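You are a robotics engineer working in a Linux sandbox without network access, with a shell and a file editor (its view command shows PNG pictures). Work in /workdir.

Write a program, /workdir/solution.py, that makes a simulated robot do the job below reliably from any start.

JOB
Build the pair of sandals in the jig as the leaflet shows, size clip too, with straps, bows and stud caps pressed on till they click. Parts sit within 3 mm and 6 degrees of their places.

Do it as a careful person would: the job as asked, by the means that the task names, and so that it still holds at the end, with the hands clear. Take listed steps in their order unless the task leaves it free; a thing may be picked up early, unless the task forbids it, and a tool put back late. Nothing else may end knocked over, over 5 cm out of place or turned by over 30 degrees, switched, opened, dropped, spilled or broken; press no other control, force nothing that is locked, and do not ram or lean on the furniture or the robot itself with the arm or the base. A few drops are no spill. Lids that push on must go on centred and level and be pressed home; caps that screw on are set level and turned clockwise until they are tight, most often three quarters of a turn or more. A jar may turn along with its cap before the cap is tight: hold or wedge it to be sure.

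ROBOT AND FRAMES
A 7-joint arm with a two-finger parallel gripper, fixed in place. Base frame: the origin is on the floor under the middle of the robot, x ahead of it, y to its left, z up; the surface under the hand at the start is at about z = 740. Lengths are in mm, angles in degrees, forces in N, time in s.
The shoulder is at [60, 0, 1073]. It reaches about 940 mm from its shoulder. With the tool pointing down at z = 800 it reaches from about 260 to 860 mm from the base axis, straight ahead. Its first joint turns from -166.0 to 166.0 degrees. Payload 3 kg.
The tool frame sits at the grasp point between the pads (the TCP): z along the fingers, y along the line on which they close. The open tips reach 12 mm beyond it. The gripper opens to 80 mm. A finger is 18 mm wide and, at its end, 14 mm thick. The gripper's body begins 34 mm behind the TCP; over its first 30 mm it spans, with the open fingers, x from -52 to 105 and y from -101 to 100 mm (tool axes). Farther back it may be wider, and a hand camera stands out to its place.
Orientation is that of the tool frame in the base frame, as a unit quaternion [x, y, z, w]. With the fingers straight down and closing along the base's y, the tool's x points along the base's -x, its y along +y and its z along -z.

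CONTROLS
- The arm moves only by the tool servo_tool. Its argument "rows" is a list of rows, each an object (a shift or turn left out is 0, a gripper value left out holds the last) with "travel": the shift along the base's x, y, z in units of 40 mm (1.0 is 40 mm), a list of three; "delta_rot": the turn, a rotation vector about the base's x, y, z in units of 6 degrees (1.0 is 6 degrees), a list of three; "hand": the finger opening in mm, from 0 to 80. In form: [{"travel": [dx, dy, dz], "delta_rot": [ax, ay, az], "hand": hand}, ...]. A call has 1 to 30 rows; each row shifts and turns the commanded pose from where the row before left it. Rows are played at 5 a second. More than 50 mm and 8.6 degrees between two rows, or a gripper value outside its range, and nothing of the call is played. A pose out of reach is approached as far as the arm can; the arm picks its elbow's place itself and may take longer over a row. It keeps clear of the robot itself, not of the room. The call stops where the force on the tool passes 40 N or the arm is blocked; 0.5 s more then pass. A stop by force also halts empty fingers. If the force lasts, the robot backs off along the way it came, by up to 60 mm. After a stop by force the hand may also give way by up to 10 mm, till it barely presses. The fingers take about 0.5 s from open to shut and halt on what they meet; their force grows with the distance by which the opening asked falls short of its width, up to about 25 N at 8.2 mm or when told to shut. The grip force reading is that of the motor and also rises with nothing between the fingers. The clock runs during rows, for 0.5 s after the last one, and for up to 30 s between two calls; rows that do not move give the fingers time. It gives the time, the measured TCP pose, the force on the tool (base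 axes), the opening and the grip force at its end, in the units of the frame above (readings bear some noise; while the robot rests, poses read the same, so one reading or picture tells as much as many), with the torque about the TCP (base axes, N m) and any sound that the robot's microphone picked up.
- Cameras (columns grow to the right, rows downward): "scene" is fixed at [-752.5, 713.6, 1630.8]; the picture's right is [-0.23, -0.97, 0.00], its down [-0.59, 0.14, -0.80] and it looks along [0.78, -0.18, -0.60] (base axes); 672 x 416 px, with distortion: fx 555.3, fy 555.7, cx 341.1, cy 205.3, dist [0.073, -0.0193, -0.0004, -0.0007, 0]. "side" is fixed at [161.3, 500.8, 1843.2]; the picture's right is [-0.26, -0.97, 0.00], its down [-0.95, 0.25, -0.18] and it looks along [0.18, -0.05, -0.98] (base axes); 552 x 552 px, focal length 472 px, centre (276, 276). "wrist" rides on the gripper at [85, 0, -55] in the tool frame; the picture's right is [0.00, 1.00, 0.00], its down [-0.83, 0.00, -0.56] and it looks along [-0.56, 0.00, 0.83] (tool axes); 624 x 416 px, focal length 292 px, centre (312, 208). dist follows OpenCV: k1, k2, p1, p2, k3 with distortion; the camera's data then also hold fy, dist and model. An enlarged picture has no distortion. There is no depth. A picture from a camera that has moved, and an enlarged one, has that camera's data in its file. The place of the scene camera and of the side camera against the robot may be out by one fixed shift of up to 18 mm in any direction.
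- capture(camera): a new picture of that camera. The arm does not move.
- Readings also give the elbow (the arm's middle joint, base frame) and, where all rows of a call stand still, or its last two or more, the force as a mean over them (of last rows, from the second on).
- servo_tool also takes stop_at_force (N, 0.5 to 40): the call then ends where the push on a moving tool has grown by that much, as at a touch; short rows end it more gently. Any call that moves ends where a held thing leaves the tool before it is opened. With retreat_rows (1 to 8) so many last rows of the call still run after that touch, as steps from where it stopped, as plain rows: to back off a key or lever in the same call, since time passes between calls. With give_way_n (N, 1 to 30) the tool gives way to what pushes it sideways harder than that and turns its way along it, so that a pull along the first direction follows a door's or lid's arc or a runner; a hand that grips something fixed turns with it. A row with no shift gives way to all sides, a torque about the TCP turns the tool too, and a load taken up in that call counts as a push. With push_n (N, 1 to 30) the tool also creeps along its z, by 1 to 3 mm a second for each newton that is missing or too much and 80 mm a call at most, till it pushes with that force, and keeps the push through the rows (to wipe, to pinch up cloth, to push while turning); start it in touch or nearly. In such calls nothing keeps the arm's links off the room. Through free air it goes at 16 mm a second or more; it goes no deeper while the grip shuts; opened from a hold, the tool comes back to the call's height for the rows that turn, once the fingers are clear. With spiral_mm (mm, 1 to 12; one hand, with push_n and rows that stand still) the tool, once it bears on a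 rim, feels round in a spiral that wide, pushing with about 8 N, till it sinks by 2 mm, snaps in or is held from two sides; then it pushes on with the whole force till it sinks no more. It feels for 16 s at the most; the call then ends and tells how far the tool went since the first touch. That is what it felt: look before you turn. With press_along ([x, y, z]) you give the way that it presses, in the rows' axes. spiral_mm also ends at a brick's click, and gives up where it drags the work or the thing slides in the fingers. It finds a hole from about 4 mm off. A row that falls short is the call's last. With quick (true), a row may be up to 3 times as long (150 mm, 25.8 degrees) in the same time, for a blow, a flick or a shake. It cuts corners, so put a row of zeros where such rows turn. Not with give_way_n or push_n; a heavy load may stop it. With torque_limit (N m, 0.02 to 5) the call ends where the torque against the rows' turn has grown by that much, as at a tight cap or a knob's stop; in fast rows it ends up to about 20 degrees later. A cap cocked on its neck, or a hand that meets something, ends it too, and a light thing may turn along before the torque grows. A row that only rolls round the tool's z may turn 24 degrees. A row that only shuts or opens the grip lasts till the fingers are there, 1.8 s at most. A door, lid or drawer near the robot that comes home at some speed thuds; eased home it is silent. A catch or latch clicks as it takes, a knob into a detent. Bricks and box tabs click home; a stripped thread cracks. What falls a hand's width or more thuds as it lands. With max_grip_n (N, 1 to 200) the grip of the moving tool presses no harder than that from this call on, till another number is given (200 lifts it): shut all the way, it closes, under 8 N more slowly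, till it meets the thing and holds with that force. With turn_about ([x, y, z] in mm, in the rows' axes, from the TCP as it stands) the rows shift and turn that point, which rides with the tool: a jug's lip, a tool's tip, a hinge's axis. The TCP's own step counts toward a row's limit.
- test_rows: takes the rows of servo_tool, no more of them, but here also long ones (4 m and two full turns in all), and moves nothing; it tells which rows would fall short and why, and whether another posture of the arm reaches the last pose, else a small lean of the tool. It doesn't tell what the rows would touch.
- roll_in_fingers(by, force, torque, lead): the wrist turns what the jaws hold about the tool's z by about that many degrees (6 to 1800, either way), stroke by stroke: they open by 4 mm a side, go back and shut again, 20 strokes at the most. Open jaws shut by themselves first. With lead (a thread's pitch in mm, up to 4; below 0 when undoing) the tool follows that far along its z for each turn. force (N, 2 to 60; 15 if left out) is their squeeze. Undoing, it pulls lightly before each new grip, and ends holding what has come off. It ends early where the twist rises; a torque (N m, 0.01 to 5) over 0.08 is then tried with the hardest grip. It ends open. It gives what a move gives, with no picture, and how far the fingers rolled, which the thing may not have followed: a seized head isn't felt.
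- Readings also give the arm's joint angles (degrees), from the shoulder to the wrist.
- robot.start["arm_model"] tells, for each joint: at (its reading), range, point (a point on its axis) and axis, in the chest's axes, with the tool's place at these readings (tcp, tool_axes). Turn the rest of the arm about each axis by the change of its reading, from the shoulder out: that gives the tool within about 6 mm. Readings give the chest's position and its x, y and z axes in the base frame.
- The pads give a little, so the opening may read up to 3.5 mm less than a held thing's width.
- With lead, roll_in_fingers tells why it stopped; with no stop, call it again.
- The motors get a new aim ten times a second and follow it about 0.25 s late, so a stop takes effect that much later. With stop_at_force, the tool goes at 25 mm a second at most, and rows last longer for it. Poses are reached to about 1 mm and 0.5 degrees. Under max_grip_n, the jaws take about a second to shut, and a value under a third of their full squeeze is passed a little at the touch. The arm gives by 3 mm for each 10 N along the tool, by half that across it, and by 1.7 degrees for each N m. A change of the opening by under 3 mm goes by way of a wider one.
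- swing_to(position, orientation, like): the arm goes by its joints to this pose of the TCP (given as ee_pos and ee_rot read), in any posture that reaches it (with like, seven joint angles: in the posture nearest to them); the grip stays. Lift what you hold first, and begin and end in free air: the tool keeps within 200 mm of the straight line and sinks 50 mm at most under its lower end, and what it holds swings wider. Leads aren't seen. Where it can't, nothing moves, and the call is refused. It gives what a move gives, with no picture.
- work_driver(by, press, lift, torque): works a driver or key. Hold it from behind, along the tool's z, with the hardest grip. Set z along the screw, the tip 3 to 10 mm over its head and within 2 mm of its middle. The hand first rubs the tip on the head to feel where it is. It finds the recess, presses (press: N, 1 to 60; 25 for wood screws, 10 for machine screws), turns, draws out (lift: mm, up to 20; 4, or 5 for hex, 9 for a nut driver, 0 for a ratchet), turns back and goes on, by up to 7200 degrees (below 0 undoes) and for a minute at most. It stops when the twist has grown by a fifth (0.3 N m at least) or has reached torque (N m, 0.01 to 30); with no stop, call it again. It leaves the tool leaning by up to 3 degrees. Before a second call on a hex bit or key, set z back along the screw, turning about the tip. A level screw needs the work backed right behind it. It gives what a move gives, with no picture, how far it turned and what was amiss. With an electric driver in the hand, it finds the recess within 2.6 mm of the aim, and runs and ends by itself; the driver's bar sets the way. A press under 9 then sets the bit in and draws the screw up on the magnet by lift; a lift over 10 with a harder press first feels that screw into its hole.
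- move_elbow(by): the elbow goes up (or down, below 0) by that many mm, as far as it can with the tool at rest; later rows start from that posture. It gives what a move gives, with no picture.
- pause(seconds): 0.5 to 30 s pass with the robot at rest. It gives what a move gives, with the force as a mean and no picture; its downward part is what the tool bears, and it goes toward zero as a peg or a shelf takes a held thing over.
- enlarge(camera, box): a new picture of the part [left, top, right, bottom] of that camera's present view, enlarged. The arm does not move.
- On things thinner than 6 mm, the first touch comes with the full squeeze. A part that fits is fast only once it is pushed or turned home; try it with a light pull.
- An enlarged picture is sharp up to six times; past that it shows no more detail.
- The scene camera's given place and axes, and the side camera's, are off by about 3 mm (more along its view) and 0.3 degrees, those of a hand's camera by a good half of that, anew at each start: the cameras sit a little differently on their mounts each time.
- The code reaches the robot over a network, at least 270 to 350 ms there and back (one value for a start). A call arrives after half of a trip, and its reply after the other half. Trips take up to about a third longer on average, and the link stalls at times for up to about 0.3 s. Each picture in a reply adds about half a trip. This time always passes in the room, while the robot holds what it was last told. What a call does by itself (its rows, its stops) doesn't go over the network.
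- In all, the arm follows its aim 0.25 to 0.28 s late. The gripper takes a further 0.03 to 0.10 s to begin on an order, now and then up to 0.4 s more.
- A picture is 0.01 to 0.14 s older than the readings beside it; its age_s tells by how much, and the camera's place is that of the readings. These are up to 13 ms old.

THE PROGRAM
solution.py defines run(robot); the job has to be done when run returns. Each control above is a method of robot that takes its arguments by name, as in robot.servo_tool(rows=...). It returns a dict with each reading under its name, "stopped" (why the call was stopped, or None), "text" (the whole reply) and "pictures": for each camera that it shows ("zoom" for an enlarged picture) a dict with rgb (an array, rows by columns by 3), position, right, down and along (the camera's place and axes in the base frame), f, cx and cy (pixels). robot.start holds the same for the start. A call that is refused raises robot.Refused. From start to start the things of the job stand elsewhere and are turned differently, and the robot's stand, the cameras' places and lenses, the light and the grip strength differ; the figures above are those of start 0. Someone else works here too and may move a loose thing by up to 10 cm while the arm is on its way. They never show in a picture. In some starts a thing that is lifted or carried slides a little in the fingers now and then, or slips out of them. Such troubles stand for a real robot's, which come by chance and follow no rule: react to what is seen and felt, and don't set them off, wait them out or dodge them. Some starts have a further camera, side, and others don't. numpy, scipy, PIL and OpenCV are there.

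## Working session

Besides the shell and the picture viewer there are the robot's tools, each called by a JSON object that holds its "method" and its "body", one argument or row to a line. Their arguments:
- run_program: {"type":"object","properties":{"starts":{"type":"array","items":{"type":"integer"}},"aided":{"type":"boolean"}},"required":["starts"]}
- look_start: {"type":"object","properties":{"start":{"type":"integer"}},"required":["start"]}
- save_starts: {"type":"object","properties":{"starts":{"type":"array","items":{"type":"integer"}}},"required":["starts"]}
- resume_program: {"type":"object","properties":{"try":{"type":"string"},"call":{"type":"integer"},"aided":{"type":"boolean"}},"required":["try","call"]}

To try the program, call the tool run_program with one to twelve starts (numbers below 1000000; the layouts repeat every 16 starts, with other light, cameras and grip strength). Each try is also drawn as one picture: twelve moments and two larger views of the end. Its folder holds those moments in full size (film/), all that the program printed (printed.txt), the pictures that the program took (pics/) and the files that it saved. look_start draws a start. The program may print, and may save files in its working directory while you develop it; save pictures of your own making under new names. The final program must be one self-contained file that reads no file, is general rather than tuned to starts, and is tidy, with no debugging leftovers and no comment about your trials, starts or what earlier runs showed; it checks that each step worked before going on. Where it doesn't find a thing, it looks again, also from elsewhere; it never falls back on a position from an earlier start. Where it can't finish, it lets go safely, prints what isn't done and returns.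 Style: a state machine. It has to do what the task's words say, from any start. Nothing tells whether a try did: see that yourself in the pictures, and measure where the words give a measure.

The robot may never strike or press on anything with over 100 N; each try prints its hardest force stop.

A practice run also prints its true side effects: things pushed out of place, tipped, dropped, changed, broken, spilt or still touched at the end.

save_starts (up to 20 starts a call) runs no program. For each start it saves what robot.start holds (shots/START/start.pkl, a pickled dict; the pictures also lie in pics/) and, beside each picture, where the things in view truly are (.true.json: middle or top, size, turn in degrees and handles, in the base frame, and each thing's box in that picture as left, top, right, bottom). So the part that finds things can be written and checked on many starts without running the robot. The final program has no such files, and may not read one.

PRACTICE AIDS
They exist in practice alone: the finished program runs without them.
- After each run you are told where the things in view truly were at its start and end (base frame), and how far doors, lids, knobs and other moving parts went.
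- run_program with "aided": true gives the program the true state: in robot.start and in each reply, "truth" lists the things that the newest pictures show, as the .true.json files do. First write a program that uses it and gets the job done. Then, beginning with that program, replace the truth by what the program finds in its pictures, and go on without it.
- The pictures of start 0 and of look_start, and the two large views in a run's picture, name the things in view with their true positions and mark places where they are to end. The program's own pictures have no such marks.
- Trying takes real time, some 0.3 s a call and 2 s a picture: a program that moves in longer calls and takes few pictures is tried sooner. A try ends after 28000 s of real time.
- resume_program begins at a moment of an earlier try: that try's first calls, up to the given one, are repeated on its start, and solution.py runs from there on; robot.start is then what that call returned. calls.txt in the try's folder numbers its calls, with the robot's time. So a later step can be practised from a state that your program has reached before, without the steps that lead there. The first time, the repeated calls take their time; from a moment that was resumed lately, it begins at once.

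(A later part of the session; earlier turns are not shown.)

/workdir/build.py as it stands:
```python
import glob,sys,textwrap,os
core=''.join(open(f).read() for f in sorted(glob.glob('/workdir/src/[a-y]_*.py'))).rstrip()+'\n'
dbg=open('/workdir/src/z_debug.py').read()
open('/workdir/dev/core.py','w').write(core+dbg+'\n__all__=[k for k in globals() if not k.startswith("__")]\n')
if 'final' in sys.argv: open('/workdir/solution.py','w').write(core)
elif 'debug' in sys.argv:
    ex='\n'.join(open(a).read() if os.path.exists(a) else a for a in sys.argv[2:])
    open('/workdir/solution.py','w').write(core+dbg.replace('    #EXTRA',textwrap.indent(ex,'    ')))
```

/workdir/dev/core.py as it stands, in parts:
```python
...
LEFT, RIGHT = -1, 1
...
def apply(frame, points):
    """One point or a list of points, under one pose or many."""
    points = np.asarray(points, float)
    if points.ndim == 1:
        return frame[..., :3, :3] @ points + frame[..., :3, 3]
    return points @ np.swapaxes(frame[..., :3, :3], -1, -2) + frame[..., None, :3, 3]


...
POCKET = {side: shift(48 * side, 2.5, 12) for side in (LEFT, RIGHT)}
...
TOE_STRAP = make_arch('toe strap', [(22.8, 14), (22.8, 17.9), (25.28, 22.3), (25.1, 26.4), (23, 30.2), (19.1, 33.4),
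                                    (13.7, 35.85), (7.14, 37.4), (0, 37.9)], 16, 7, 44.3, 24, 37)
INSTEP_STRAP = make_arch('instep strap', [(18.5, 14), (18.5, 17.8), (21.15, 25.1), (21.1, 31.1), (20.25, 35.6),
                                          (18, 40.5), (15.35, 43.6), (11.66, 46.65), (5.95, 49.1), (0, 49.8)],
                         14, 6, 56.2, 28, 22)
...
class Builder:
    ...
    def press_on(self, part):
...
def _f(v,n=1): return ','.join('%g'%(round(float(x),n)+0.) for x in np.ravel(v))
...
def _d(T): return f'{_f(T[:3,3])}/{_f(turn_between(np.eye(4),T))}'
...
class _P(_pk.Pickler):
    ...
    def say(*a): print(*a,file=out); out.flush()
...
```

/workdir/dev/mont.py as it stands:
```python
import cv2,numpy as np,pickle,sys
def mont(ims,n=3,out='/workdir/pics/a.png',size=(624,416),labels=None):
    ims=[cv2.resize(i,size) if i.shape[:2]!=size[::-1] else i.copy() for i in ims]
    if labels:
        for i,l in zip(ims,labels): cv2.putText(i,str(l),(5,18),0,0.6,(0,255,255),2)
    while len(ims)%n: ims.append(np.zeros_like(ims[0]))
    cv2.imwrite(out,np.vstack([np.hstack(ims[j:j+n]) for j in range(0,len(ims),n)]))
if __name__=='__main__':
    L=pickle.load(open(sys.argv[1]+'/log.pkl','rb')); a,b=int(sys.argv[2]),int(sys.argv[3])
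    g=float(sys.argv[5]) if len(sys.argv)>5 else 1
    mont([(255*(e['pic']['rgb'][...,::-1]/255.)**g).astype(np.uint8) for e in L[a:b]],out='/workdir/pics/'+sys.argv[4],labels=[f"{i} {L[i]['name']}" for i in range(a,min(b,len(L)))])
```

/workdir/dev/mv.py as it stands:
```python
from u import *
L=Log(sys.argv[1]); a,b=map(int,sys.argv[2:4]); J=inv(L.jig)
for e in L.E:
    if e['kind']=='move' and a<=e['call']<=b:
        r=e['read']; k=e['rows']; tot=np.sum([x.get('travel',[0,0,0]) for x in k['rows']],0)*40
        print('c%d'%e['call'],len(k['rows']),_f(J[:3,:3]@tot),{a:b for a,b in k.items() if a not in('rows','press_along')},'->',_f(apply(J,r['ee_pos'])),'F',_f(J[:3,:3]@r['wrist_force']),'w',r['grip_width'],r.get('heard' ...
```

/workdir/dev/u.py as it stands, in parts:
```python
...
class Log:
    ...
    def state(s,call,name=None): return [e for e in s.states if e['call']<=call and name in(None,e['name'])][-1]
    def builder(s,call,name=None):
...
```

```bash
cd /workdir/dev && python3 mv.py 023_start46 369 404 | cut -c1-190; echo; python3 mv.py 023_start46 472 560 | grep -v "^c[0-9]* [0-9]* .* {} .*w 79\|F -\?0\.[0-9],-\?0\.[0-9],-\?0\.[0-9] w [0-9.]*   M" | cut -c1-190; grep -v "\] \(PICK\|CARRY\)$" ../runs/023_start46/out.txt | cut -c1-170 | sed -n '150,$p' | grep "press\|pop\|!!\|seen"
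```

```text
c369 3 -0.7,-0.7,-8 {'stop_at_force': 6} -> 49.3,36.2,78.8 F -0.4,-1,-0.1 w 52.6   M -0.03,-0.04,-0.02 t 642.8
c371 2 -1.4,-1.4,-9 {} -> 48,33.4,69.3 F -0.7,0.7,0.1 w 52.6   M 0.01,-0.01,-0.01 t 644.8
c372 2 0,1.4,0 {} -> 47.5,35.6,70.5 F -0.4,0.5,0.1 w 52.6   M -0.02,0.02,0.02 t 646.0
c373 2 0.7,-0.7,-1 {} -> 48.4,34.5,69 F 0.6,-0.4,-0.8 w 52.6   M -0.02,-0.04,0.01 t 647.2
c374 23 0,0,-22 {'stop_at_force': 3} -> 47.4,35.4,51.9 F 0.5,0.5,2 w 52.6 snap STOP M -0.07,0.04,0.02 t 652.0
c375 2 0,0,0 {} -> 47.4,35.4,51.9 F -0.6,0.2,-0.4 w 63.4 pop  M 0,0,-0.03 t 653.4
c376 4 0,0,30 {} -> 48,34.8,81.3 F -0.2,-0.1,0 w 63.4   M 0,0.03,0 t 655.0
c377 7 -50.9,-91.9,92 {} -> -5.7,-58,176.1 F 0.3,0.3,0.1 w 63.4   M 0,-0.01,-0.01 t 657.3
c378 2 0,0,0 {} -> -5.6,-57.9,176.1 F 0.4,-0.4,-0.6 w 80.0   M -0.03,-0.01,-0.03 t 658.5
c380 7 105.3,156.3,-3.1 {} -> 100.9,96.8,169.9 F 0.6,-0.6,0 w 80.0   M -0.01,0.01,-0.01 t 661.2
c382 2 0,0,0 {} -> 100.7,96.6,169.8 F 0.1,0.5,0.3 w 37.1   M 0.03,0.01,-0.01 t 663.2
c383 10 -52.3,-60.9,-73 {} -> 49,38.3,98.1 F -0.8,-0.6,0.2 w 37.1   M 0.01,-0.01,0.01 t 666.1
c384 4 -0.7,-2.1,-13 {'stop_at_force': 6} -> 49,35.8,85.5 F -0.5,-0.2,0.2 w 37.1   M -0.02,0.01,0 t 667.7
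c385 2 -0.7,0.7,-1 {} -> 48.4,36.5,84.4 F -0.4,-0.8,-0.5 w 37.1   M 0.01,0.01,-0.01 t 668.9
c386 21 0,0,-20 {'stop_at_force': 2.4} -> 48.7,36.9,70.3 F 0,-1.4,-0.1 w 37.1  STOP M 0.01,-0.01,0.03 t 672.9
c387 6 0,0,0 {'push_n': 6} -> 48,37.6,69.9 F 0.4,-2.9,6.7 w 37.4 snap  M -0.03,-0.01,0.02 t 674.9
c388 2 0.1,-0.4,2.7 {} -> 49.2,36.6,70.3 F -0.3,-0.3,0.1 w 36.9 pop  M 0.02,0.02,0.01 t 676.1
c389 4 0,0,30 {} -> 48.9,36.3,99.6 F -0.3,0.3,-0.1 w 36.9   M -0.01,-0.03,0 t 677.8
c390 4 -96.9,-0.7,-2 {} -> -50.1,36.6,98.1 F 0.3,-0.3,-0.2 w 36.9   M -0.04,0.02,0.01 t 679.4
c391 4 2.1,-2.1,-13 {'stop_at_force': 6} -> -45.8,33.6,84.5 F -0.2,-0.5,0.3 w 36.9   M -0.01,-0.01,-0.04 t 681.0
c392 2 -2.1,2.1,0 {} -> -48.7,35.6,84.9 F 0.9,0.4,0.8 w 36.9   M 0.01,0.01,-0.01 t 682.3
c393 2 0.7,-0.7,0 {} -> -47.7,34.5,84.9 F -0.4,0.4,-1.1 w 36.9   M -0.01,0.01,0.03 t 683.6
c394 21 0,0,-20 {'stop_at_force': 2.4} -> -48.6,34.5,70.3 F 0.3,-0.3,0 w 36.9  STOP M 0.06,-0.03,-0.01 t 687.7
c395 6 0,0,0 {'push_n': 6} -> -48.7,34.5,70 F -0.5,-0.8,5.2 w 37.2   M 0.03,-0.08,0.01 t 689.7
c396 2 -0.1,-0.1,2.1 {} -> -48.1,34.2,70.2 F 0.2,0.4,2.5 w 37.3   M 0.04,0,0.02 t 690.9
c397 4 0,0,30 {} -> -47.9,33.9,98.4 F 0.3,0.6,-0.4 w 37.3   M 0.01,0.01,-0.02 t 692.6
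c398 4 96.2,2.8,-1 {} -> 47,34.8,96.4 F 0.1,-0.3,0.6 w 37.3   M -0.02,-0.01,-0.03 t 694.4
c399 4 1.4,1.4,-12 {'stop_at_force': 6} -> 48.7,37.9,85 F 0.7,0.1,-0.1 w 37.3   M -0.01,-0.01,0.02 t 696.0
c400 2 -0.7,-2.1,0 {} -> 47.8,35.4,86.2 F 1,-0.1,-0.3 w 37.3   M 0,0,0.05 t 697.2
c401 2 0.7,0.7,-2 {} -> 48.5,36.5,84.1 F 0.1,0.4,-0.2 w 37.3   M 0.04,0,0 t 698.5
c402 21 0,0,-20 {'stop_at_force': 2.4} -> 49.7,36.8,70.9 F 0.6,-0.4,-0.5 w 37.3  STOP M -0.01,0.01,-0.03 t 702.2
c403 6 0,0,0 {'push_n': 6} -> 48.8,37.7,70.1 F -0.1,-0.5,5.7 w 37.3 snap  M 0.01,0.07,-0.01 t 704.2
c404 2 0,-0.1,2.3 {} -> 48.6,37.7,70.2 F 0.4,0.2,2.6 w 37.3   M 0.01,0.06,-0.02 t 705.4

c476 23 0,0,-22 {'stop_at_force': 3} -> 49.7,-2.5,68.6 F 0.3,-0.1,-0.3 w 44.6  STOP M 0.01,-0.01,-0.04 t 838.3
c477 3 0,0,0 {'push_n': 6, 'spiral_mm': 3, 'stop_at_force': 20} -> 48,-3,54.4 F -0.2,0.1,0.1 w 44.6 pop STOP M -0.02,0.01,0.03 t 842.9
c478 6 0,0,0 {'push_n': 8} -> 47.7,-2.8,54.4 F 0.9,-3,7.9 w 44.6 snap  M -0.03,0.01,0.01 t 845.0
c480 2 0,0,0 {} -> 47.3,-3.4,54.4 F -0.4,0.6,-0.3 w 55.3 pop  M 0.01,-0.01,0 t 847.6
c490 2 1.4,0,0 {} -> 47.7,-0.5,95.7 F -1.3,-0.3,0.8 w 21.9   M 0.03,0,-0.02 t 867.1
c493 21 0,0,-20 {'stop_at_force': 2.4} -> 48,0.2,83.5 F 0.1,0,0.5 w 21.9  STOP M 0,-0.04,0.03 t 873.5
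c494 6 0,0,0 {'push_n': 6} -> 47.5,0.5,83.2 F -0.6,-0.6,5.9 w 21.7 snap  M 0.03,-0.01,-0.02 t 875.5
c495 2 -0.1,-0.1,2.4 {} -> 47.5,0.2,83.3 F 0.5,1.6,3 w 22.0   M 0.01,-0.01,0.02 t 876.7
c502 2 -0.7,0.7,0 {} -> 47.5,35.1,85.5 F 0.6,0,0 w 36.9   M 0,0,-0.01 t 887.3
c503 21 0,0,-20 {'stop_at_force': 2.4} -> 47.2,35.3,70.6 F 0.1,-0.1,-0.8 w 36.9 pop STOP M 0.01,-0.02,0.01 t 891.5
c504 6 0,0,0 {'push_n': 6} -> 46.9,35.3,70.2 F 1.2,-2.5,6.3 w 37.0 snap  M -0.01,-0.09,-0.04 t 893.6
c505 2 0.2,-0.4,2.5 {} -> 47.1,33.8,70.3 F 0.2,1.2,-0.4 w 36.9 pop  M -0.03,-0.01,-0.01 t 894.9
c506 4 0,0,30 {} -> 45.8,34.6,100.9 F 0.1,1.2,0.1 w 36.9 snap  M 0,-0.04,0 t 896.5
c507 2 0,0,0 {} -> 45.8,34.6,100.8 F 0.4,-1.3,-0.4 w 21.7   M 0.01,0.01,-0.03 t 897.7
c513 21 0,0,-20 {'stop_at_force': 2.4} -> -50.4,-2,84.4 F 1.3,-0.2,-0.5 w 21.7  STOP M 0.05,0.01,-0.01 t 908.9
c514 6 0,0,0 {'push_n': 6} -> -50.7,-1.9,84 F 0.4,-2.5,5.4 w 21.8   M 0,-0.08,-0.06 t 910.9
c515 2 0.1,-0.4,2.2 {} -> -50.8,-2,84.2 F 2,1.6,2.4 w 21.9   M 0,-0.04,0.01 t 912.1
c518 3 0.7,37.5,-4 {} -> -47.3,34.5,108.8 F -0.1,-0.2,0 w 36.9   M -0.05,-0.01,0 t 916.6
c519 6 -2.1,2.1,-24 {'stop_at_force': 6} -> -51.9,35.7,84.9 F -0.4,0.2,0 w 36.9   M -0.01,-0.01,-0.02 t 918.7
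c520 2 2.8,0,0 {} -> -48,36.5,85.3 F -1,0.4,-0.1 w 36.9   M -0.03,0.03,-0.01 t 919.9
c522 21 0,0,-20 {'stop_at_force': 2.4} -> -49.8,37.6,70.4 F -0.4,0.3,1.5 w 36.9  STOP M 0.03,0.04,0.04 t 925.4
c523 6 0,0,0 {'push_n': 6} -> -50,37.9,70 F 1.7,-2.4,5.7 w 36.9   M -0.01,-0.06,-0.05 t 927.4
c524 2 0.3,-0.4,2.3 {} -> -50.1,37.8,70.2 F 0.4,-0.9,4 w 36.9   M 0.01,-0.02,-0.03 t 928.6
c527 7 98.3,-37.5,10.1 {} -> 47,-2.8,109.3 F -0.4,-1.3,-0.3 w 21.9   M -0.04,-0.01,-0.02 t 933.9
c529 2 -1.4,-1.4,-2 {} -> 47.9,0.3,95.3 F -0.4,0,-1.1 w 21.9   M 0.02,0.02,-0.01 t 936.8
c531 21 0,0,-20 {'stop_at_force': 2.4} -> 48.7,-2.1,84.2 F -0.1,0.1,-0.1 w 21.9 pop STOP M 0.01,0.01,0 t 941.8
c532 6 0,0,0 {'push_n': 6} -> 48.4,-1.9,83.5 F -0.1,-0.7,5.5 w 21.9 snap  M -0.04,0.06,0.05 t 943.8
c533 2 0,-0.1,2.2 {} -> 48.5,-1.9,83.8 F -1.1,1.1,2 w 22.1   M 0.02,0.05,-0.01 t 945.0
c534 4 0,0,30 {} -> 49.4,-2.6,112.1 F -0.8,0,0 w 21.9 pop  M -0.04,0.02,0.01 t 946.6
c541 21 0,0,-20 {'stop_at_force': 2.4} -> 47.9,35.3,70.7 F -0.8,-0.1,-0.1 w 36.8 snap STOP M -0.01,-0.01,-0.01 t 959.4
c543 2 0,0,0 {} -> 47.7,33.6,101.2 F 0,1,0.3 w 21.8   M -0.01,0.03,0.03 t 962.5
c544 6 -96.2,-33.9,8 {} -> -49.5,-1.9,109.5 F 1.1,0.4,-0.5 w 21.8   M 0.06,0.01,0.03 t 964.6
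c546 2 -1.4,-2.8,1 {} -> -48.4,-0.9,97.4 F 0.6,0,-0.2 w 21.8   M -0.01,-0.01,0.02 t 967.5
c547 21 0,0,-20 {'stop_at_force': 2.4} -> -47.5,-0.4,84.4 F 0.1,0.6,0.4 w 21.8  STOP M -0.04,0,-0.01 t 971.4
c548 6 0,0,0 {'push_n': 6} -> -48.4,0,83.5 F -1.1,0.1,5.2 w 21.8   M 0,0.1,0 t 973.4
c549 2 -0.2,0,2.1 {} -> -47.8,-0.4,83.9 F 0.1,0.2,1.3 w 21.9   M -0.02,0.01,-0.03 t 974.6
c551 2 0,0,0 {} -> -47.2,-0.9,113.2 F -0.3,0,-0.1 w 36.5   M 0.01,0.01,-0.02 t 977.6
c557 21 0,0,-20 {'stop_at_force': 2.4} -> -47.2,36.2,71.4 F 0.9,0.8,0.2 w 36.5  STOP M 0,0.01,-0.01 t 988.8
c558 6 0,0,0 {'push_n': 6} -> -48.2,36.9,70.4 F -0.2,-0.1,5.7 w 36.5   M 0.01,0.11,0 t 990.8
c559 2 0,0,2.3 {} -> -48.2,36.8,70.5 F -1.8,0.6,4.3 w 36.6   M 0.04,0.06,-0.01 t 992.0
  press False 13-8 aim 0.4,0.4,8.1/-0.1,0.1,-0.2 end 1.2,-0.5,3.9/-0.1,0.1,-0.2
  press False 13-8 aim 0.6,0.1,7.9/-0.2,0.1,-0.1 end -0.2,-1.3,4.2/-0.2,0.1,-0.1
  press False 13-8 aim 0.4,-0.8,8.5/0.2,-0.3,-0.1 end 0.6,-1.5,4.1/0.2,-0.3,-0.1
  press True 13-8 aim 0.1,1.1,7.8/-0.1,0.1,0 end 0.4,0.4,1.5/-0.1,0.1,0
  seen footL 0.79 -0.5,1.4,0/0.3,-0.1,0.3 | bow 0.66 0.1,-0.6,0.6/0.4,-0.2,-0.2
  press_on bow -0.8,0.1,12.6 14-8
  seen footL 0.72 -0.8,1.4,-0.3/-0.2,0.1,0.5 | bow 0.67 0.3,-0.3,0/0.4,-0.3,0.5
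  press True 15-8 aim -0.1,-0.3,7.6/0,-0.1,0.1 end -0.7,0,0.6/0.2,0,0.1
  seen footR 0.72 1,1,0.1/0,0,0.6 | bow 0.71 -0.1,-0.3,0.1/0.7,0.8,0.5
  press True 16-8 aim -0.2,-0.3,8.6/0.2,0.1,-0.1 end 0,-0.8,0.6/0.2,0.1,-0.1
  seen footL 0.79 -0.2,1,0.1/-0.1,0,0.4 | stud 0.84 -0.3,-0.3,0/0.6,1.1,0.3
  press True 17-8 aim 0.2,0.5,8.6/-0.3,-0.2,0 end 0,0.5,1.6/-0.2,-0.1,0
  seen footR 0.75 1,0.8,0.2/0,-0.1,0.6 | stud 0.87 0.2,-0.1,0.9/0,0.1,0.6
  press True 17-8 aim 1.3,0.7,14/0,0.6,0.1 end 1.1,-0.3,2.3/0,0.5,0.1
  seen footL 0.75 -0.3,1.5,0.2/0.1,0,0.5 | size 0.79 -0.5,0.6,0.1/1.5,0.4,0.7
  seen footR 0.74 0.9,0.9,-0.2/-0.1,0.1,0.8 | stud 0.84 0.1,1.1,1.1/0.9,0.3,0.2
!! Not done: a part that came loose and did not click again
```

```bash
cd /workdir && ls runs/023_start46; cat runs/023_start46/printed.txt | tail -40 | cut -c1-300
```

```text
calls.txt
film
film.png
log.pkl
out.txt
pics
printed.txt
solution.py
Not done: a part that came loose and did not click again
```

```bash
cd /workdir/dev && cat u.py | head -70; cat > tt.py <<'E'
from u import *
L=Log(sys.argv[1]); J=inv(L.jig)
side=int(sys.argv[2])
last=None
for e in L.E:
    if e['kind']=='view' and e.get('truth'):
        o=[]
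        for t in e['truth']:
            p=apply(J,np.array(t['centre'],float))
            if abs(p[0]-48*side)<15 and abs(p[1])<90 and p[2]<90 and 'jig' not in t['name']:
                o.append((t['name'],f"{t['name'].replace('right ','').replace('left ','')[:9]} {_f(t['centre'])} y{t['yaw']} t{t['tilt']}"))
        s=' | '.join(x[1] for x in sorted(o))
        if s!=last: print('v',e['n'],'c',e['call'],s)
        last=s
E
python3 tt.py 023_start46 1 | cut -c1-330 | head -40
```

```text
import sys,pickle,time
sys.path.insert(0,'/workdir/dev')
from core import *
from mont import mont
np.set_printoptions(suppress=True,precision=2,linewidth=170)
def ypr(T): return Rotation.from_matrix(T[:3,:3]).as_euler('ZXY',degrees=True)
def draw(view,items,reach=1.5,g=.75,clear=None):
    im=(255*(view.rgb[...,::-1]/255)**g).astype(np.uint8)
    for shape,T in items:
        e=trace(shape,T,view,view.layer('open') if clear is None else clear,reach)
        uv=np.round(view.project(e.points)).astype(int).clip(0,view.size-1);gr=view.grain(shape.middle(T))
        ok=e.found&(abs(e.offsets*gr)<2*(.12+.3*gr))
        im[uv[ok,1],uv[ok,0]]=(0,255,0);im[uv[~ok,1],uv[~ok,0]]=(0,0,255)
        if gr<.5: im[uv[ok,1],uv[ok,0]-1]=(0,255,0);im[uv[~ok,1],uv[~ok,0]-1]=(0,0,255)
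    return im
import glob,warnings
warnings.simplefilter('ignore')
SH={(s.name,s.side):s for f in FAMILIES for s in f}
class Log:
    def __init__(s,d):
        s.d=glob.glob(f'/workdir/runs/{d}')[0];s.E=[];f=open(s.d+'/log.pkl','rb')
        while 1:
            try: s.E.append(pickle.load(f))
            except Exception: break
        s.states=[e for e in s.E if e['kind']=='state'];s.eye=Eye();s.eye.mount=s.states[-1]['mount'];s.eye.table_colour=s.states[-1]['colour']
        s.raw=[e for e in s.E if e['kind']=='view'];s.start=s.E[0]['start'];s.arm=Arm(s.start);s.jig=s.states[-1]['jig']
    def view(s,n):
        e=s.raw[n];return View({**e['pic'],'rgb':cv2.imdecode(e['pic']['rgb'],1)},s.eye,e['opening'])
    def state(s,call,name=None): return [e for e in s.states if e['call']<=call and name in(None,e['name'])][-1]
    def builder(s,call,name=None):
        e=s.state(call,name)
        if 'frozen' in e:
            b=_thaw(s.E,[k for k,x in enumerate(s.E) if x is e][0]);b.e=e;b.hand.can_reach=lambda T:True;return b
        b=Builder.__new__(Builder);b.bench=Bench(e['jig']);B=[x for x in s.E if x['kind']=='bench' and x['call']<=call]
        if B: b.bench.fixed=B[-1]['fixed'].astype(np.float32);b.bench.usable=B[-1]['usable']
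        b.loose=[Part(SH[n,sd],T,su) for n,sd,T,su in e['parts'][0]];b.built={(SH[n,sd],k):Part(SH[n,sd],T) for n,sd,T,k in e['parts'][1]}
        if e['part']:
            b.part=next((p for p in [*b.loose,*b.built.values()] if np.allclose(p.frame,e['part'][2])),Part(SH[e['part'][:2]],e['part'][2]))
        b.in_hand=e['in_hand'];b.hold=e['hold'] and Hold(*e['hold']);b.e=e;return b

def hmap(T,box=None,pts=()):
    im=cv2.applyColorMap(np.clip(T.exact*2.2,0,255).astype(np.uint8),cv2.COLORMAP_JET);im[T.bench.usable==0]//=2
    for p in pts: cv2.circle(im,tuple(T.bench.cells(p).astype(int).tolist()),8,(255,255,255))
    return im[::-1].copy()
__all__=[k for k in globals() if not k.startswith("__")]
v 0 c 0 
v 40 c 140 rubber ou 263,508,780 y-44.0 t1
v 41 c 149 rubber ou 259,500,776 y-45.0 t1
v 42 c 156 rubber ou 260,503,764 y-45.0 t0
v 57 c 217 cork mids 261,503,794 y-45.0 t0 | rubber ou 260,503,764 y-45.0 t0
v 58 c 227 cork mids 260,504,765 y-44.0 t0 | rubber ou 260,504,764 y-44.0 t0
v 73 c 284 cork mids 260,504,765 y-44.0 t0 | pink foot 261,503,792 y-44.0 t0 | rubber ou 260,504,764 y-44.0 t0
v 74 c 294 cork mids 261,503,765 y-45.0 t0 | pink foot 261,502,773 y-45.0 t0 | rubber ou 261,503,764 y-45.0 t0
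v 98 c 370 cork mids 261,503,765 y-45.0 t0 | pink foot 261,502,773 y-45.0 t0 | rubber ou 261,503,764 y-45.0 t0 | toe strap 288,527,812 y-45.0 t1
v 99 c 379 cork mids 261,503,765 y-45.0 t0 | pink foot 261,503,773 y-45.0 t0 | rubber ou 261,503,764 y-45.0 t0 | toe strap 286,528,784 y-45.0 t0
v 118 c 473 cork mids 261,503,765 y-45.0 t0 | instep st 260,503,814 y135.0 t1 | pink foot 261,503,773 y-45.0 t0 | rubber ou 261,503,764 y-45.0 t0 | toe strap 286,528,784 y-45.0 t0
v 119 c 484 cork mids 260,503,765 y-45.0 t0 | instep st 259,501,790 y135.0 t0 | pink foot 260,502,773 y-45.0 t0 | rubber ou 260,503,764 y-45.0 t0 | toe strap 285,527,784 y-45.0 t0
v 138 c 626 cork mids 260,503,765 y-45.0 t0 | heel stra 220,465,813 y-45.0 t1 | instep st 259,501,790 y135.0 t0 | pink foot 260,502,773 y-45.0 t0 | rubber ou 260,503,764 y-45.0 t0 | toe strap 285,527,784 y-45.0 t0
v 139 c 634 cork mids 261,503,765 y-45.0 t0 | heel stra 222,464,788 y-45.0 t0 | instep st 260,502,792 y136.0 t0 | pink foot 261,503,773 y-45.0 t0 | rubber ou 261,503,764 y-45.0 t0 | toe strap 286,528,784 y-45.0 t0
v 172 c 782 cork mids 261,503,765 y-45.0 t0 | heel stra 222,464,788 y-45.0 t0 | instep st 260,502,792 y136.0 t0 | pink bow 286,529,825 y136.0 t1 | pink foot 261,503,773 y-45.0 t0 | rubber ou 261,503,764 y-45.0 t0 | toe strap 286,528,784 y-45.0 t0
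v 173 c 790 cork mids 261,504,765 y-44.0 t0 | heel stra 223,464,788 y-44.0 t0 | instep st 260,502,792 y136.0 t0 | pink bow 286,528,808 y136.0 t0 | pink foot 261,504,773 y-44.0 t0 | rubber ou 261,503,764 y-45.0 t0 | toe strap 286,528,784 y-44.0 t0
v 189 c 856 cork mids 261,503,765 y-44.0 t0 | gold stud 260,502,822 y148.0 t0 | heel stra 223,464,788 y-44.0 t0 | instep st 260,502,792 y136.0 t0 | pink bow 286,528,808 y136.0 t0 | pink foot 261,503,773 y-44.0 t0 | rubber ou 261,503,764 y-45.0 t0 | toe strap 286,528,784 y-44.0 t0
```

```bash
cd /workdir/dev && cat v.py; python3 v.py 023_start46 121 122 139 140; python3 mv.py 023_start46 625 632 | cut -c1-190; cat > t_h.py <<'E'
from u import *
L=Log(sys.argv[1])
for e in L.states:
    if e['name']=='CHOOSE' and e['call']>int(sys.argv[2]):
        b=L.builder(e['call'],'CHOOSE')
        side=int(sys.argv[3]); P=inv(b.bench.jig@POCKET[side])
        s=' | '.join(f"{k[0].name[:4]} {_d(P@p.frame)}" for k,p in b.built.items() if k[1]==side and k[0].name[:4] not in('outs','mids'))
        if s!=globals().get('last'): print(e['call'],s)
        last=s
E
python3 t_h.py 023_start46 280 1
```

```text
from u import *
# v.py run view[:call] ...   draws the parts as known at the state at that call
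L=None;ims=[];lab=[]
for a in sys.argv[1:]:
    if '_' in a: L=Log(a);continue
    n,_,c=a.partition(':');v=L.view(int(n));I=[]
    if c=='h': e=[e for e in L.E if e['kind']=='inhand' and e['view']==int(n)][0];I=[(_SH[e['shape']],v.tool@e['after'])]
    elif c: b=L.builder(int(c));I=[(p.shape,p.frame) for p in [*b.loose,*b.built.values()]]
    ims.append(draw(v,I,clear=v.clear_of(fingers=c!='h')));lab.append(n)
mont(ims,min(4,len(ims)),size=(468,312) if len(ims)>3 else (624,416),labels=lab)
c625 11 -3.5,0.7,-47 {'stop_at_force': 6} -> 45.1,-39,94.2 F -0.9,-0.5,-0.6 w 47.5   M -0.03,-0.03,0.02 t 1109.0
c627 2 2.1,-0.7,-7 {} -> 46.7,-39.4,87.1 F 0.6,0.4,-0.1 w 47.5   M 0,-0.01,-0.03 t 1110.9
c628 23 0,0,-22 {'stop_at_force': 3} -> 46.9,-38.9,76.6 F -1.6,0.1,0 w 47.5  STOP M -0.01,-0.03,0 t 1114.6
c629 3 0,0,0 {'push_n': 6, 'spiral_mm': 3, 'stop_at_force': 20} -> 48.2,-38.1,69.5 F 0.1,-0.6,-0.9 w 47.5 snap STOP M -0.01,0,0.01 t 1117.3
c630 2 0,0,0 {} -> 48,-38.1,69.5 F 0.1,0.3,0 w 57.3   M 0,0.01,-0.03 t 1118.7
c631 4 0,0,30 {} -> 47,-38,99.4 F -1.2,-0.4,0.2 w 57.3   M -0.02,-0.02,-0.05 t 1120.3
c632 10 -49.5,-19.7,74 {} -> -2.1,-57.3,171.5 F 0.2,-0.6,-0.7 w 57.3   M 0.01,0,0.05 t 1123.2
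296 foot 1.5,-0.3,19/0,0,-0.1
381 foot 1.5,0.1,19/0,0,-0.1 | toe  1.3,32.3,10/-1,0.1,0
410 foot 1.4,0.2,19/0,0,-0.1 | toe  0.9,32.5,10.2/-0.5,-0.3,0
486 foot 1.3,-0.7,19/0,0,-0.1 | toe  0.8,31.5,10.1/-0.8,0.3,-0.2 | inst 0.6,-5.5,10.2/-1,0.4,-0.1
565 foot 1.1,-0.6,19/0,0,-0.1 | toe  0.4,31.7,10.5/-0.5,-0.3,0 | inst 0.3,-4.9,10.5/-0.3,0,0.2
636 foot 1.1,0.7,19/0,0,0.1 | toe  1,32.9,10.1/-0.8,0.2,0.2 | inst 1.3,-3.8,10.4/-0.1,-0.3,1.2 | heel 1.2,-41.7,10.3/-0.1,-0.2,0
792 foot 1,1,19/0,0,0.6 | toe  0.8,33.3,10.1/-0.7,-0.2,0.6 | inst 1.6,-3.6,10.5/0.1,-0.8,1.7 | heel 1.5,-41.6,10.4/-0.1,-0.1,0.6 | bow 0.6,33.5,50.4/0,0.7,1.1
858 foot 1,0.8,19/0,0,0.6 | toe  0.7,33.2,10.2/-0.5,-0.2,0.6 | inst 1.2,-4.1,10.5/-1,-0.2,0.9 | heel 1.6,-41.6,10.5/0,-0.2,0.6 | bow 0.6,33.3,50.6/0.1,0.2,0.7 | stud 1.1,-3.2,63.6/-1.1,-0.1,1.5
925 foot 0.9,0.9,19/0,0,0.8 | toe  0.5,33.5,10.3/0.7,-0.7,1.5 | inst 0.7,-2.6,10.4/2.1,-0.2,0.9 | heel 1.1,-41.5,10.2/-0.1,0.1,0.9 | bow 0.2,33,50.7/1.1,-0.4,-0.1 | stud 0.6,-3.5,63.7/3,0.2,1.1
```

View /workdir/pics/a.png

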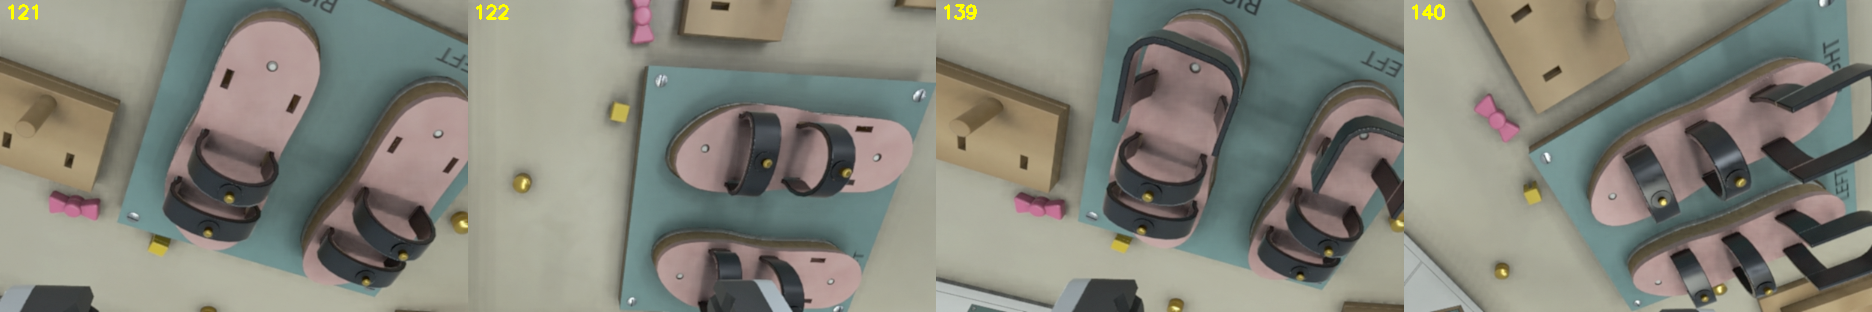

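```bash
cd /workdir/dev && cat > t_pop.py <<'E'
from u import *
import os
for d in sorted(glob.glob('/workdir/runs/0[12]*')):
    if not os.path.exists(d+'/log.pkl') or int(d.split('/')[-1][:3])<13: continue
    try: L=Log(d.split('/')[-1])
    except Exception as x: continue
    J=inv(L.jig); M=[e for e in L.E if e['kind']=='move']
    n=sum('snap' in str(e['read'].get('heard')) for e in M)
    o=[]
    for i,e in enumerate(M):
        if 'pop' in str(e['read'].get('heard')):
            k=e['rows']; r=e['read']
            o.append(f"  c{e['call']} {L.state(e['call']-1)['name']} {[a for a in k if a not in('rows','press_along')]} {'open' if 'hand' in k['rows'][0] else ''} at {_f(apply(J,r['ee_pos']),0)} w{r['grip_width']} Fprev {_f(J[:3,:3]@M[i-1]['read']['wrist_force'],0)} {r['heard']}")
    print(d.split('/')[-1],'snaps',n,'pops',len(o))
    if '46' not in d[-2:]: print('\n'.join(o[:5]),end='\n'*bool(o))
E
python3 t_pop.py 2>&1 | cut -c1-170
```

```text
014_start10 snaps 0 pops 0
014_start13 snaps 0 pops 0
014_start14 snaps 0 pops 0
014_start15 snaps 0 pops 0
014_start2 snaps 0 pops 0
014_start4 snaps 0 pops 0
014_start5 snaps 0 pops 0
014_start6 snaps 0 pops 0
014_start7 snaps 0 pops 0
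015_start0 snaps 1 pops 1
  c326 LAY_DOWN ['stop_at_force']  at 366,150,39 w52.7 Fprev 1,1,4 pop
015_start14 snaps 7 pops 0
015_start15 snaps 7 pops 1
  c595 INSERT ['stop_at_force']  at 46,-3,55 w44.4 Fprev 0,0,-1 pop, snap
015_start6 snaps 8 pops 0
016_start6 snaps 2 pops 0
017_start16 snaps 10 pops 3
  c354 INSERT ['stop_at_force']  at -50,0,60 w45.1 Fprev 0,0,1 pop
  c606 INSERT ['stop_at_force']  at 48,-1,89 w13.1 Fprev 0,0,1 snap, pop
  c632 LAY_DOWN []  at -86,-10,131 w13.1 Fprev 0,0,0 pop, pop
017_start17 snaps 10 pops 0
017_start18 snaps 10 pops 1
  c622 PICK ['stop_at_force']  at -20,194,39 w20.9 Fprev 0,0,0 pop
017_start19 snaps 10 pops 3
  c640 INSERT ['stop_at_force']  at -51,2,87 w13.1 Fprev 0,0,0 snap, pop
  c663 LAY_DOWN []  at 331,-200,63 w12.7 Fprev 0,1,0 pop, pop
  c669 LAY_DOWN []  at -428,-214,27 w12.7 Fprev -1,-1,-1 pop
017_start20 snaps 10 pops 0
017_start21 snaps 10 pops 0
017_start23 snaps 10 pops 0
017_start30 snaps 8 pops 2
  c549 INSERT ['stop_at_force']  at 48,33,76 w31.2 Fprev 1,-1,0 snap, pop
  c579 RECOVER ['stop_at_force']  at 102,175,87 w31.3 Fprev 1,0,6 pop
020_start24 snaps 10 pops 0
020_start25 snaps 10 pops 0
020_start26 snaps 10 pops 0
020_start27 snaps 9 pops 0
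020_start28 snaps 10 pops 0
020_start29 snaps 0 pops 0
020_start31 snaps 9 pops 1
  c602 INSERT ['push_n', 'spiral_mm', 'stop_at_force']  at -48,-1,88 w12.7 Fprev 1,0,1 snap, pop
020_start39 snaps 10 pops 0
021_start31 snaps 3 pops 1
  c664 INSERT ['stop_at_force']  at 49,-3,90 w13.0 Fprev 0,1,0 snap, pop
023_start32 snaps 10 pops 0
023_start34 snaps 10 pops 0
023_start35 snaps 10 pops 0
023_start38 snaps 11 pops 1
  c294 INSERT []  at -48,35,61 w51.6 Fprev 0,-2,7 pop
023_start43 snaps 10 pops 0
023_start45 snaps 10 pops 0
023_start46 snaps 17 pops 8
023_start47 snaps 10 pops 0
```

```bash
cd /workdir/dev && cat > tt2.py <<'E'
from u import *
L=Log(sys.argv[1]); J=inv(L.jig); a,b=map(int,sys.argv[2:4])
for e in L.E:
    if e['kind']=='view' and e.get('truth') and a<=e['call']<=b:
        print('v',e['n'],'c',e['call'],' | '.join(f"{t['name'][:9]} {_f(apply(J,np.array(t['centre'],float)),0)} t{t['tilt']}" for t in e['truth'] if any(w in t['name'] for w in sys.argv[4:])))
E
python3 tt2.py 015_start0 300 345 sole foot toe | cut -c1-260; python3 tt2.py 017_start16 600 640 sole foot strap cap| cut -c1-420; cat x3.py
```

```text
v 93 c 300 rubber ou -47,2,24 t0 | cork mids -46,2,25 t0 | pink foot -46,2,33 t0 | rubber ou 48,-1,24 t0 | cork mids 48,-1,25 t0 | pink foot 48,-1,33 t0 | toe strap -257,238,23 t0 | toe strap -47,37,44 t0
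v 94 c 302 rubber ou -47,2,24 t0 | cork mids -46,2,25 t0 | pink foot -46,2,33 t0 | rubber ou 48,-1,24 t0 | cork mids 48,-1,25 t0 | pink foot 48,-1,33 t0 | toe strap -257,238,23 t0 | toe strap -47,37,44 t0
v 95 c 304 rubber ou -47,2,24 t0 | cork mids -46,2,25 t0 | pink foot -46,2,33 t0 | rubber ou 48,-1,24 t0 | cork mids 48,-1,25 t0 | pink foot 48,-1,33 t0 | toe strap -257,238,23 t0 | toe strap -47,37,44 t0
v 96 c 306 rubber ou -47,2,24 t0 | cork mids -46,2,25 t0 | pink foot -46,2,33 t0 | rubber ou 48,-1,24 t0 | cork mids 48,-1,25 t0 | pink foot 48,-1,33 t0 | toe strap -257,238,23 t0 | toe strap -47,37,44 t0
v 97 c 308 rubber ou -47,2,24 t0 | cork mids -46,2,25 t0 | pink foot -46,2,33 t0 | rubber ou 48,-1,24 t0 | cork mids 48,-1,25 t0 | pink foot 48,-1,33 t0 | toe strap -257,238,23 t0 | toe strap -47,37,44 t0
v 98 c 316 rubber ou -47,2,24 t0 | cork mids -46,2,25 t0 | pink foot -46,2,33 t0 | rubber ou 48,-1,24 t0 | cork mids 48,-1,25 t0 | pink foot 48,-1,33 t0 | toe strap -257,238,23 t0 | toe strap -47,37,44 t0
v 99 c 321 rubber ou -46,1,24 t0 | cork mids -46,2,40 t0 | pink foot -46,2,49 t0 | rubber ou 48,-1,24 t0 | cork mids 48,-1,25 t0 | pink foot 48,-1,33 t0 | toe strap -257,238,23 t0 | toe strap -46,36,60 t0
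v 100 c 325 rubber ou -46,1,24 t0 | cork mids 359,115,21 t5 | pink foot 359,115,30 t5 | rubber ou 48,-1,24 t0 | cork mids 48,-1,25 t0 | pink foot 48,-1,33 t0 | toe strap -257,238,23 t0 | toe strap 369,150,38 t5
v 101 c 332 rubber ou -46,1,24 t0 | cork mids 357,115,18 t9 | pink foot 357,116,26 t9 | rubber ou 48,-1,24 t0 | cork mids 48,-1,25 t0 | pink foot 48,-1,33 t0 | toe strap -257,238,23 t0 | toe strap 366,151,33 t9
v 102 c 334 rubber ou -46,1,24 t0 | cork mids 357,115,18 t9 | pink foot 357,116,26 t9 | rubber ou 48,-1,24 t0 | cork mids 48,-1,25 t0 | pink foot 48,-1,33 t0 | toe strap -257,238,23 t0 | toe strap 366,151,33 t9
v 103 c 336 rubber ou -46,1,24 t0 | cork mids 357,115,18 t9 | pink foot 357,116,26 t9 | rubber ou 48,-1,24 t0 | cork mids 48,-1,25 t0 | pink foot 48,-1,33 t0 | toe strap -257,238,23 t0 | toe strap 366,151,33 t9
v 104 c 341 rubber ou -46,1,24 t0 | cork mids 357,115,18 t9 | pink foot 357,116,26 t9 | rubber ou 48,-1,24 t0 | cork mids 48,-1,25 t0 | pink foot 48,-1,33 t0 | toe strap -257,238,23 t0 | toe strap 366,151,33 t9
v 166 c 602 rubber ou -50,1,24 t0 | cork mids -50,1,25 t0 | pink foot -50,1,33 t0 | rubber ou 48,1,24 t0 | cork mids 48,1,25 t0 | pink foot 48,1,33 t0 | heel stra -51,-55,48 t0 | instep st -50,-2,50 t0 | toe strap 48,36,44 t0 | gold stud 49,-1,96 t1 | heel stra 48,-54,48 t0 | instep st 48,-1,50 t0 | toe strap -49,36,44 t0
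v 167 c 609 rubber ou -50,1,24 t0 | cork mids -50,1,25 t0 | pink foot -50,1,33 t0 | rubber ou 48,1,24 t0 | cork mids 48,1,25 t0 | pink foot 48,1,33 t0 | heel stra -51,-55,48 t0 | instep st -50,-2,50 t0 | toe strap 49,35,44 t0 | gold stud 49,-1,92 t1 | heel stra 48,-55,48 t0 | instep st 49,-1,61 t1 | toe strap -49,36,44 t0
v 168 c 616 rubber ou -50,1,24 t0 | cork mids -50,1,25 t0 | pink foot -50,1,33 t0 | rubber ou 48,1,24 t0 | cork mids 48,1,25 t0 | pink foot 48,1,33 t0 | heel stra -51,-55,48 t0 | instep st -50,-2,50 t0 | toe strap 49,35,44 t0 | gold stud 49,-1,92 t2 | heel stra 48,-55,48 t0 | instep st 48,-1,62 t2 | toe strap -49,36,44 t0
v 169 c 623 rubber ou -50,1,24 t0 | cork mids -50,1,25 t0 | pink foot -50,1,33 t0 | rubber ou 48,1,24 t0 | cork mids 48,1,25 t0 | pink foot 47,0,33 t0 | heel stra -51,-55,48 t0 | instep st -50,-2,50 t0 | toe strap 48,35,44 t0 | gold stud 47,0,93 t2 | heel stra 48,-55,48 t0 | instep st 48,-1,63 t2 | toe strap -49,36,44 t0
v 170 c 629 rubber ou -50,1,24 t0 | cork mids -50,1,25 t0 | pink foot -50,1,33 t0 | rubber ou 48,1,24 t0 | cork mids 48,0,25 t0 | pink foot 48,0,33 t0 | heel stra -51,-55,48 t0 | instep st -50,-2,50 t0 | toe strap 49,35,44 t0 | gold stud 49,-2,92 t1 | heel stra 48,-55,48 t0 | instep st 49,-2,62 t1 | toe strap -49,36,44 t0
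v 171 c 635 rubber ou -48,2,26 t3 | cork mids -47,1,27 t3 | pink foot -48,2,35 t3 | rubber ou 48,1,24 t0 | cork mids 48,0,25 t0 | pink foot 48,0,33 t0 | heel stra -49,-54,50 t3 | instep st -49,-1,54 t3 | toe strap 49,35,44 t0 | gold stud -87,-9,165 t15 | heel stra 48,-55,48 t0 | instep st 107,-201,7 t90 | toe strap -50,36,47 t3
v 172 c 639 rubber ou -48,2,26 t3 | cork mids -47,1,27 t3 | pink foot -48,2,35 t3 | rubber ou 48,1,24 t0 | cork mids 48,0,25 t0 | pink foot 48,0,33 t0 | heel stra -49,-54,50 t3 | instep st -49,-1,54 t3 | toe strap 49,35,44 t0 | gold stud -405,-210,23 t14 | heel stra 48,-55,48 t0 | instep st 107,-201,7 t90 | toe strap -50,36,47 t3
RESUME=('020_start31',610)
def EXPERIMENT(b,robot):
    hand=b.hand; strap,cap=b.built[INSTEP_STRAP,LEFT],b.built[CAP,LEFT]
    b.press_on(strap)
    for step,guard in ((1,2.4),(.5,2.4),(.25,2.4),(.5,1.5)):
        o=[]
        for k in range(7):
            tools = cap.frame @ shift(z=11.3+12.3+2.2+.15*k) @ turn(z=np.array([-90, 90])) @ DOWN
            tool = tools[hand.arm.strain(tools).argmin()]
            hand.spread(0); hand.follow([shift(z=2)@tool],5); hand.follow([tool],1,guard=2); p=hand.pops; t=hand.reading['clock']; z=hand.frame[2,3]
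            st=hand.play([{'travel':[0,0,-step/40]}]*int(6/step),stop_at_force=guard)
            o.append(f"{hand.frame[2,3]-z:.1f}/{hand.reading['clock']-t:.1f}s{'' if st else ' nostop'} {hand.reading.get('heard') or ''}")
            hand.rise(6)
            if b.clicks_owed>0: b.press_on(strap)
        say(step,guard,' | '.join(o))
```

```bash
cd /workdir && cat > dev/x4.py <<'E'
RESUME=('023_start46',560)
def EXPERIMENT(b,robot):
    hand=b.hand; inst,toe=b.built[INSTEP_STRAP,RIGHT],b.built[TOE_STRAP,RIGHT]
    b.unheard=0
    for k in range(4):
        b.press_on(inst)
        b.press_on(toe)
    say('owed',b.clicks_owed)
E
python3 build.py debug dev/x4.py
```

```text
(no output)
```

{"method": "resume_program", "body": {
  "try": "023_start46",
  "call": 560,
  "aided": true
}}

```text
start 46: the program ran to its end; ended at 1117 s after 67 calls; force stops 0; side effects: none; picture: runs/024_start46/film.png
truly, at the start (base frame, mm): rubber outsole middle [265.0, 323.0, 772.0], turned -45.0 degrees; cork midsole middle [-29.0, 683.0, 766.0], turned -44.0 degrees; pink footbed middle [392.0, 196.0, 762.0], turned -45.0 degrees; rubber outsole middle [36.0, 621.0, 772.0], turned -44.0 degrees; cork midsole middle [328.0, 260.0, 766.0], turned -45.0 degrees; pink footbed middle [-95.0, 745.0, 762.0], turned -44.0 degrees; size clip middle [354.0, 571.0, 747.0], turned -54.0 degrees; heel strap middle [251.0, 642.0, 755.0], turned -40.0 degrees; instep strap middle [130.0, 810.0, 774.0], turned -27.0 degrees; toe strap middle [64.0, 479.0, 762.0], turned -26.0 degrees; pink bow middle [-26.0, 538.0, 745.0], turned 55.0 degrees; gold stud cap middle [361.0, 661.0, 746.0], turned 111.0 degrees; heel strap middle [585.0, 444.0, 748.0], turned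 -14.0 degrees; instep strap middle [433.0, 411.0, 774.0], turned -46.0 degrees; toe strap middle [516.0, 275.0, 762.0], turned -123.0 degrees; pink bow middle [391.0, 521.0, 745.0], turned -36.0 degrees
truly, at the end (base frame, mm): rubber outsole middle [193.0, 571.0, 764.0], turned -45.0 degrees; cork midsole middle [193.0, 572.0, 765.0], turned -45.0 degrees; pink footbed middle [193.0, 572.0, 773.0], turned -45.0 degrees; rubber outsole middle [261.0, 503.0, 764.0], turned -45.0 degrees; cork midsole middle [260.0, 503.0, 765.0], turned -45.0 degrees; pink footbed middle [261.0, 502.0, 773.0], turned -45.0 degrees; size clip middle [354.0, 571.0, 747.0], turned -54.0 degrees; heel strap middle [-148.0, 623.0, 748.0], turned 20.0 degrees; instep strap middle [191.0, 570.0, 790.0], turned 135.0 degrees; toe strap middle [217.0, 597.0, 784.0], turned -45.0 degrees; pink bow middle [-26.0, 538.0, 745.0], turned 55.0 degrees; gold stud cap middle [361.0, 661.0, 746.0], turned 111.0 degrees; heel strap middle [585.0, 444.0, 748.0], turned -14.0 degrees; instep strap middle [259.0, 501.0, 790.0], turned 135.0 degrees; toe strap middle [285.0, 528.0, 784.0], turned -45.0 degrees; pink bow middle [391.0, 521.0, 745.0], turned -36.0 degrees
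```

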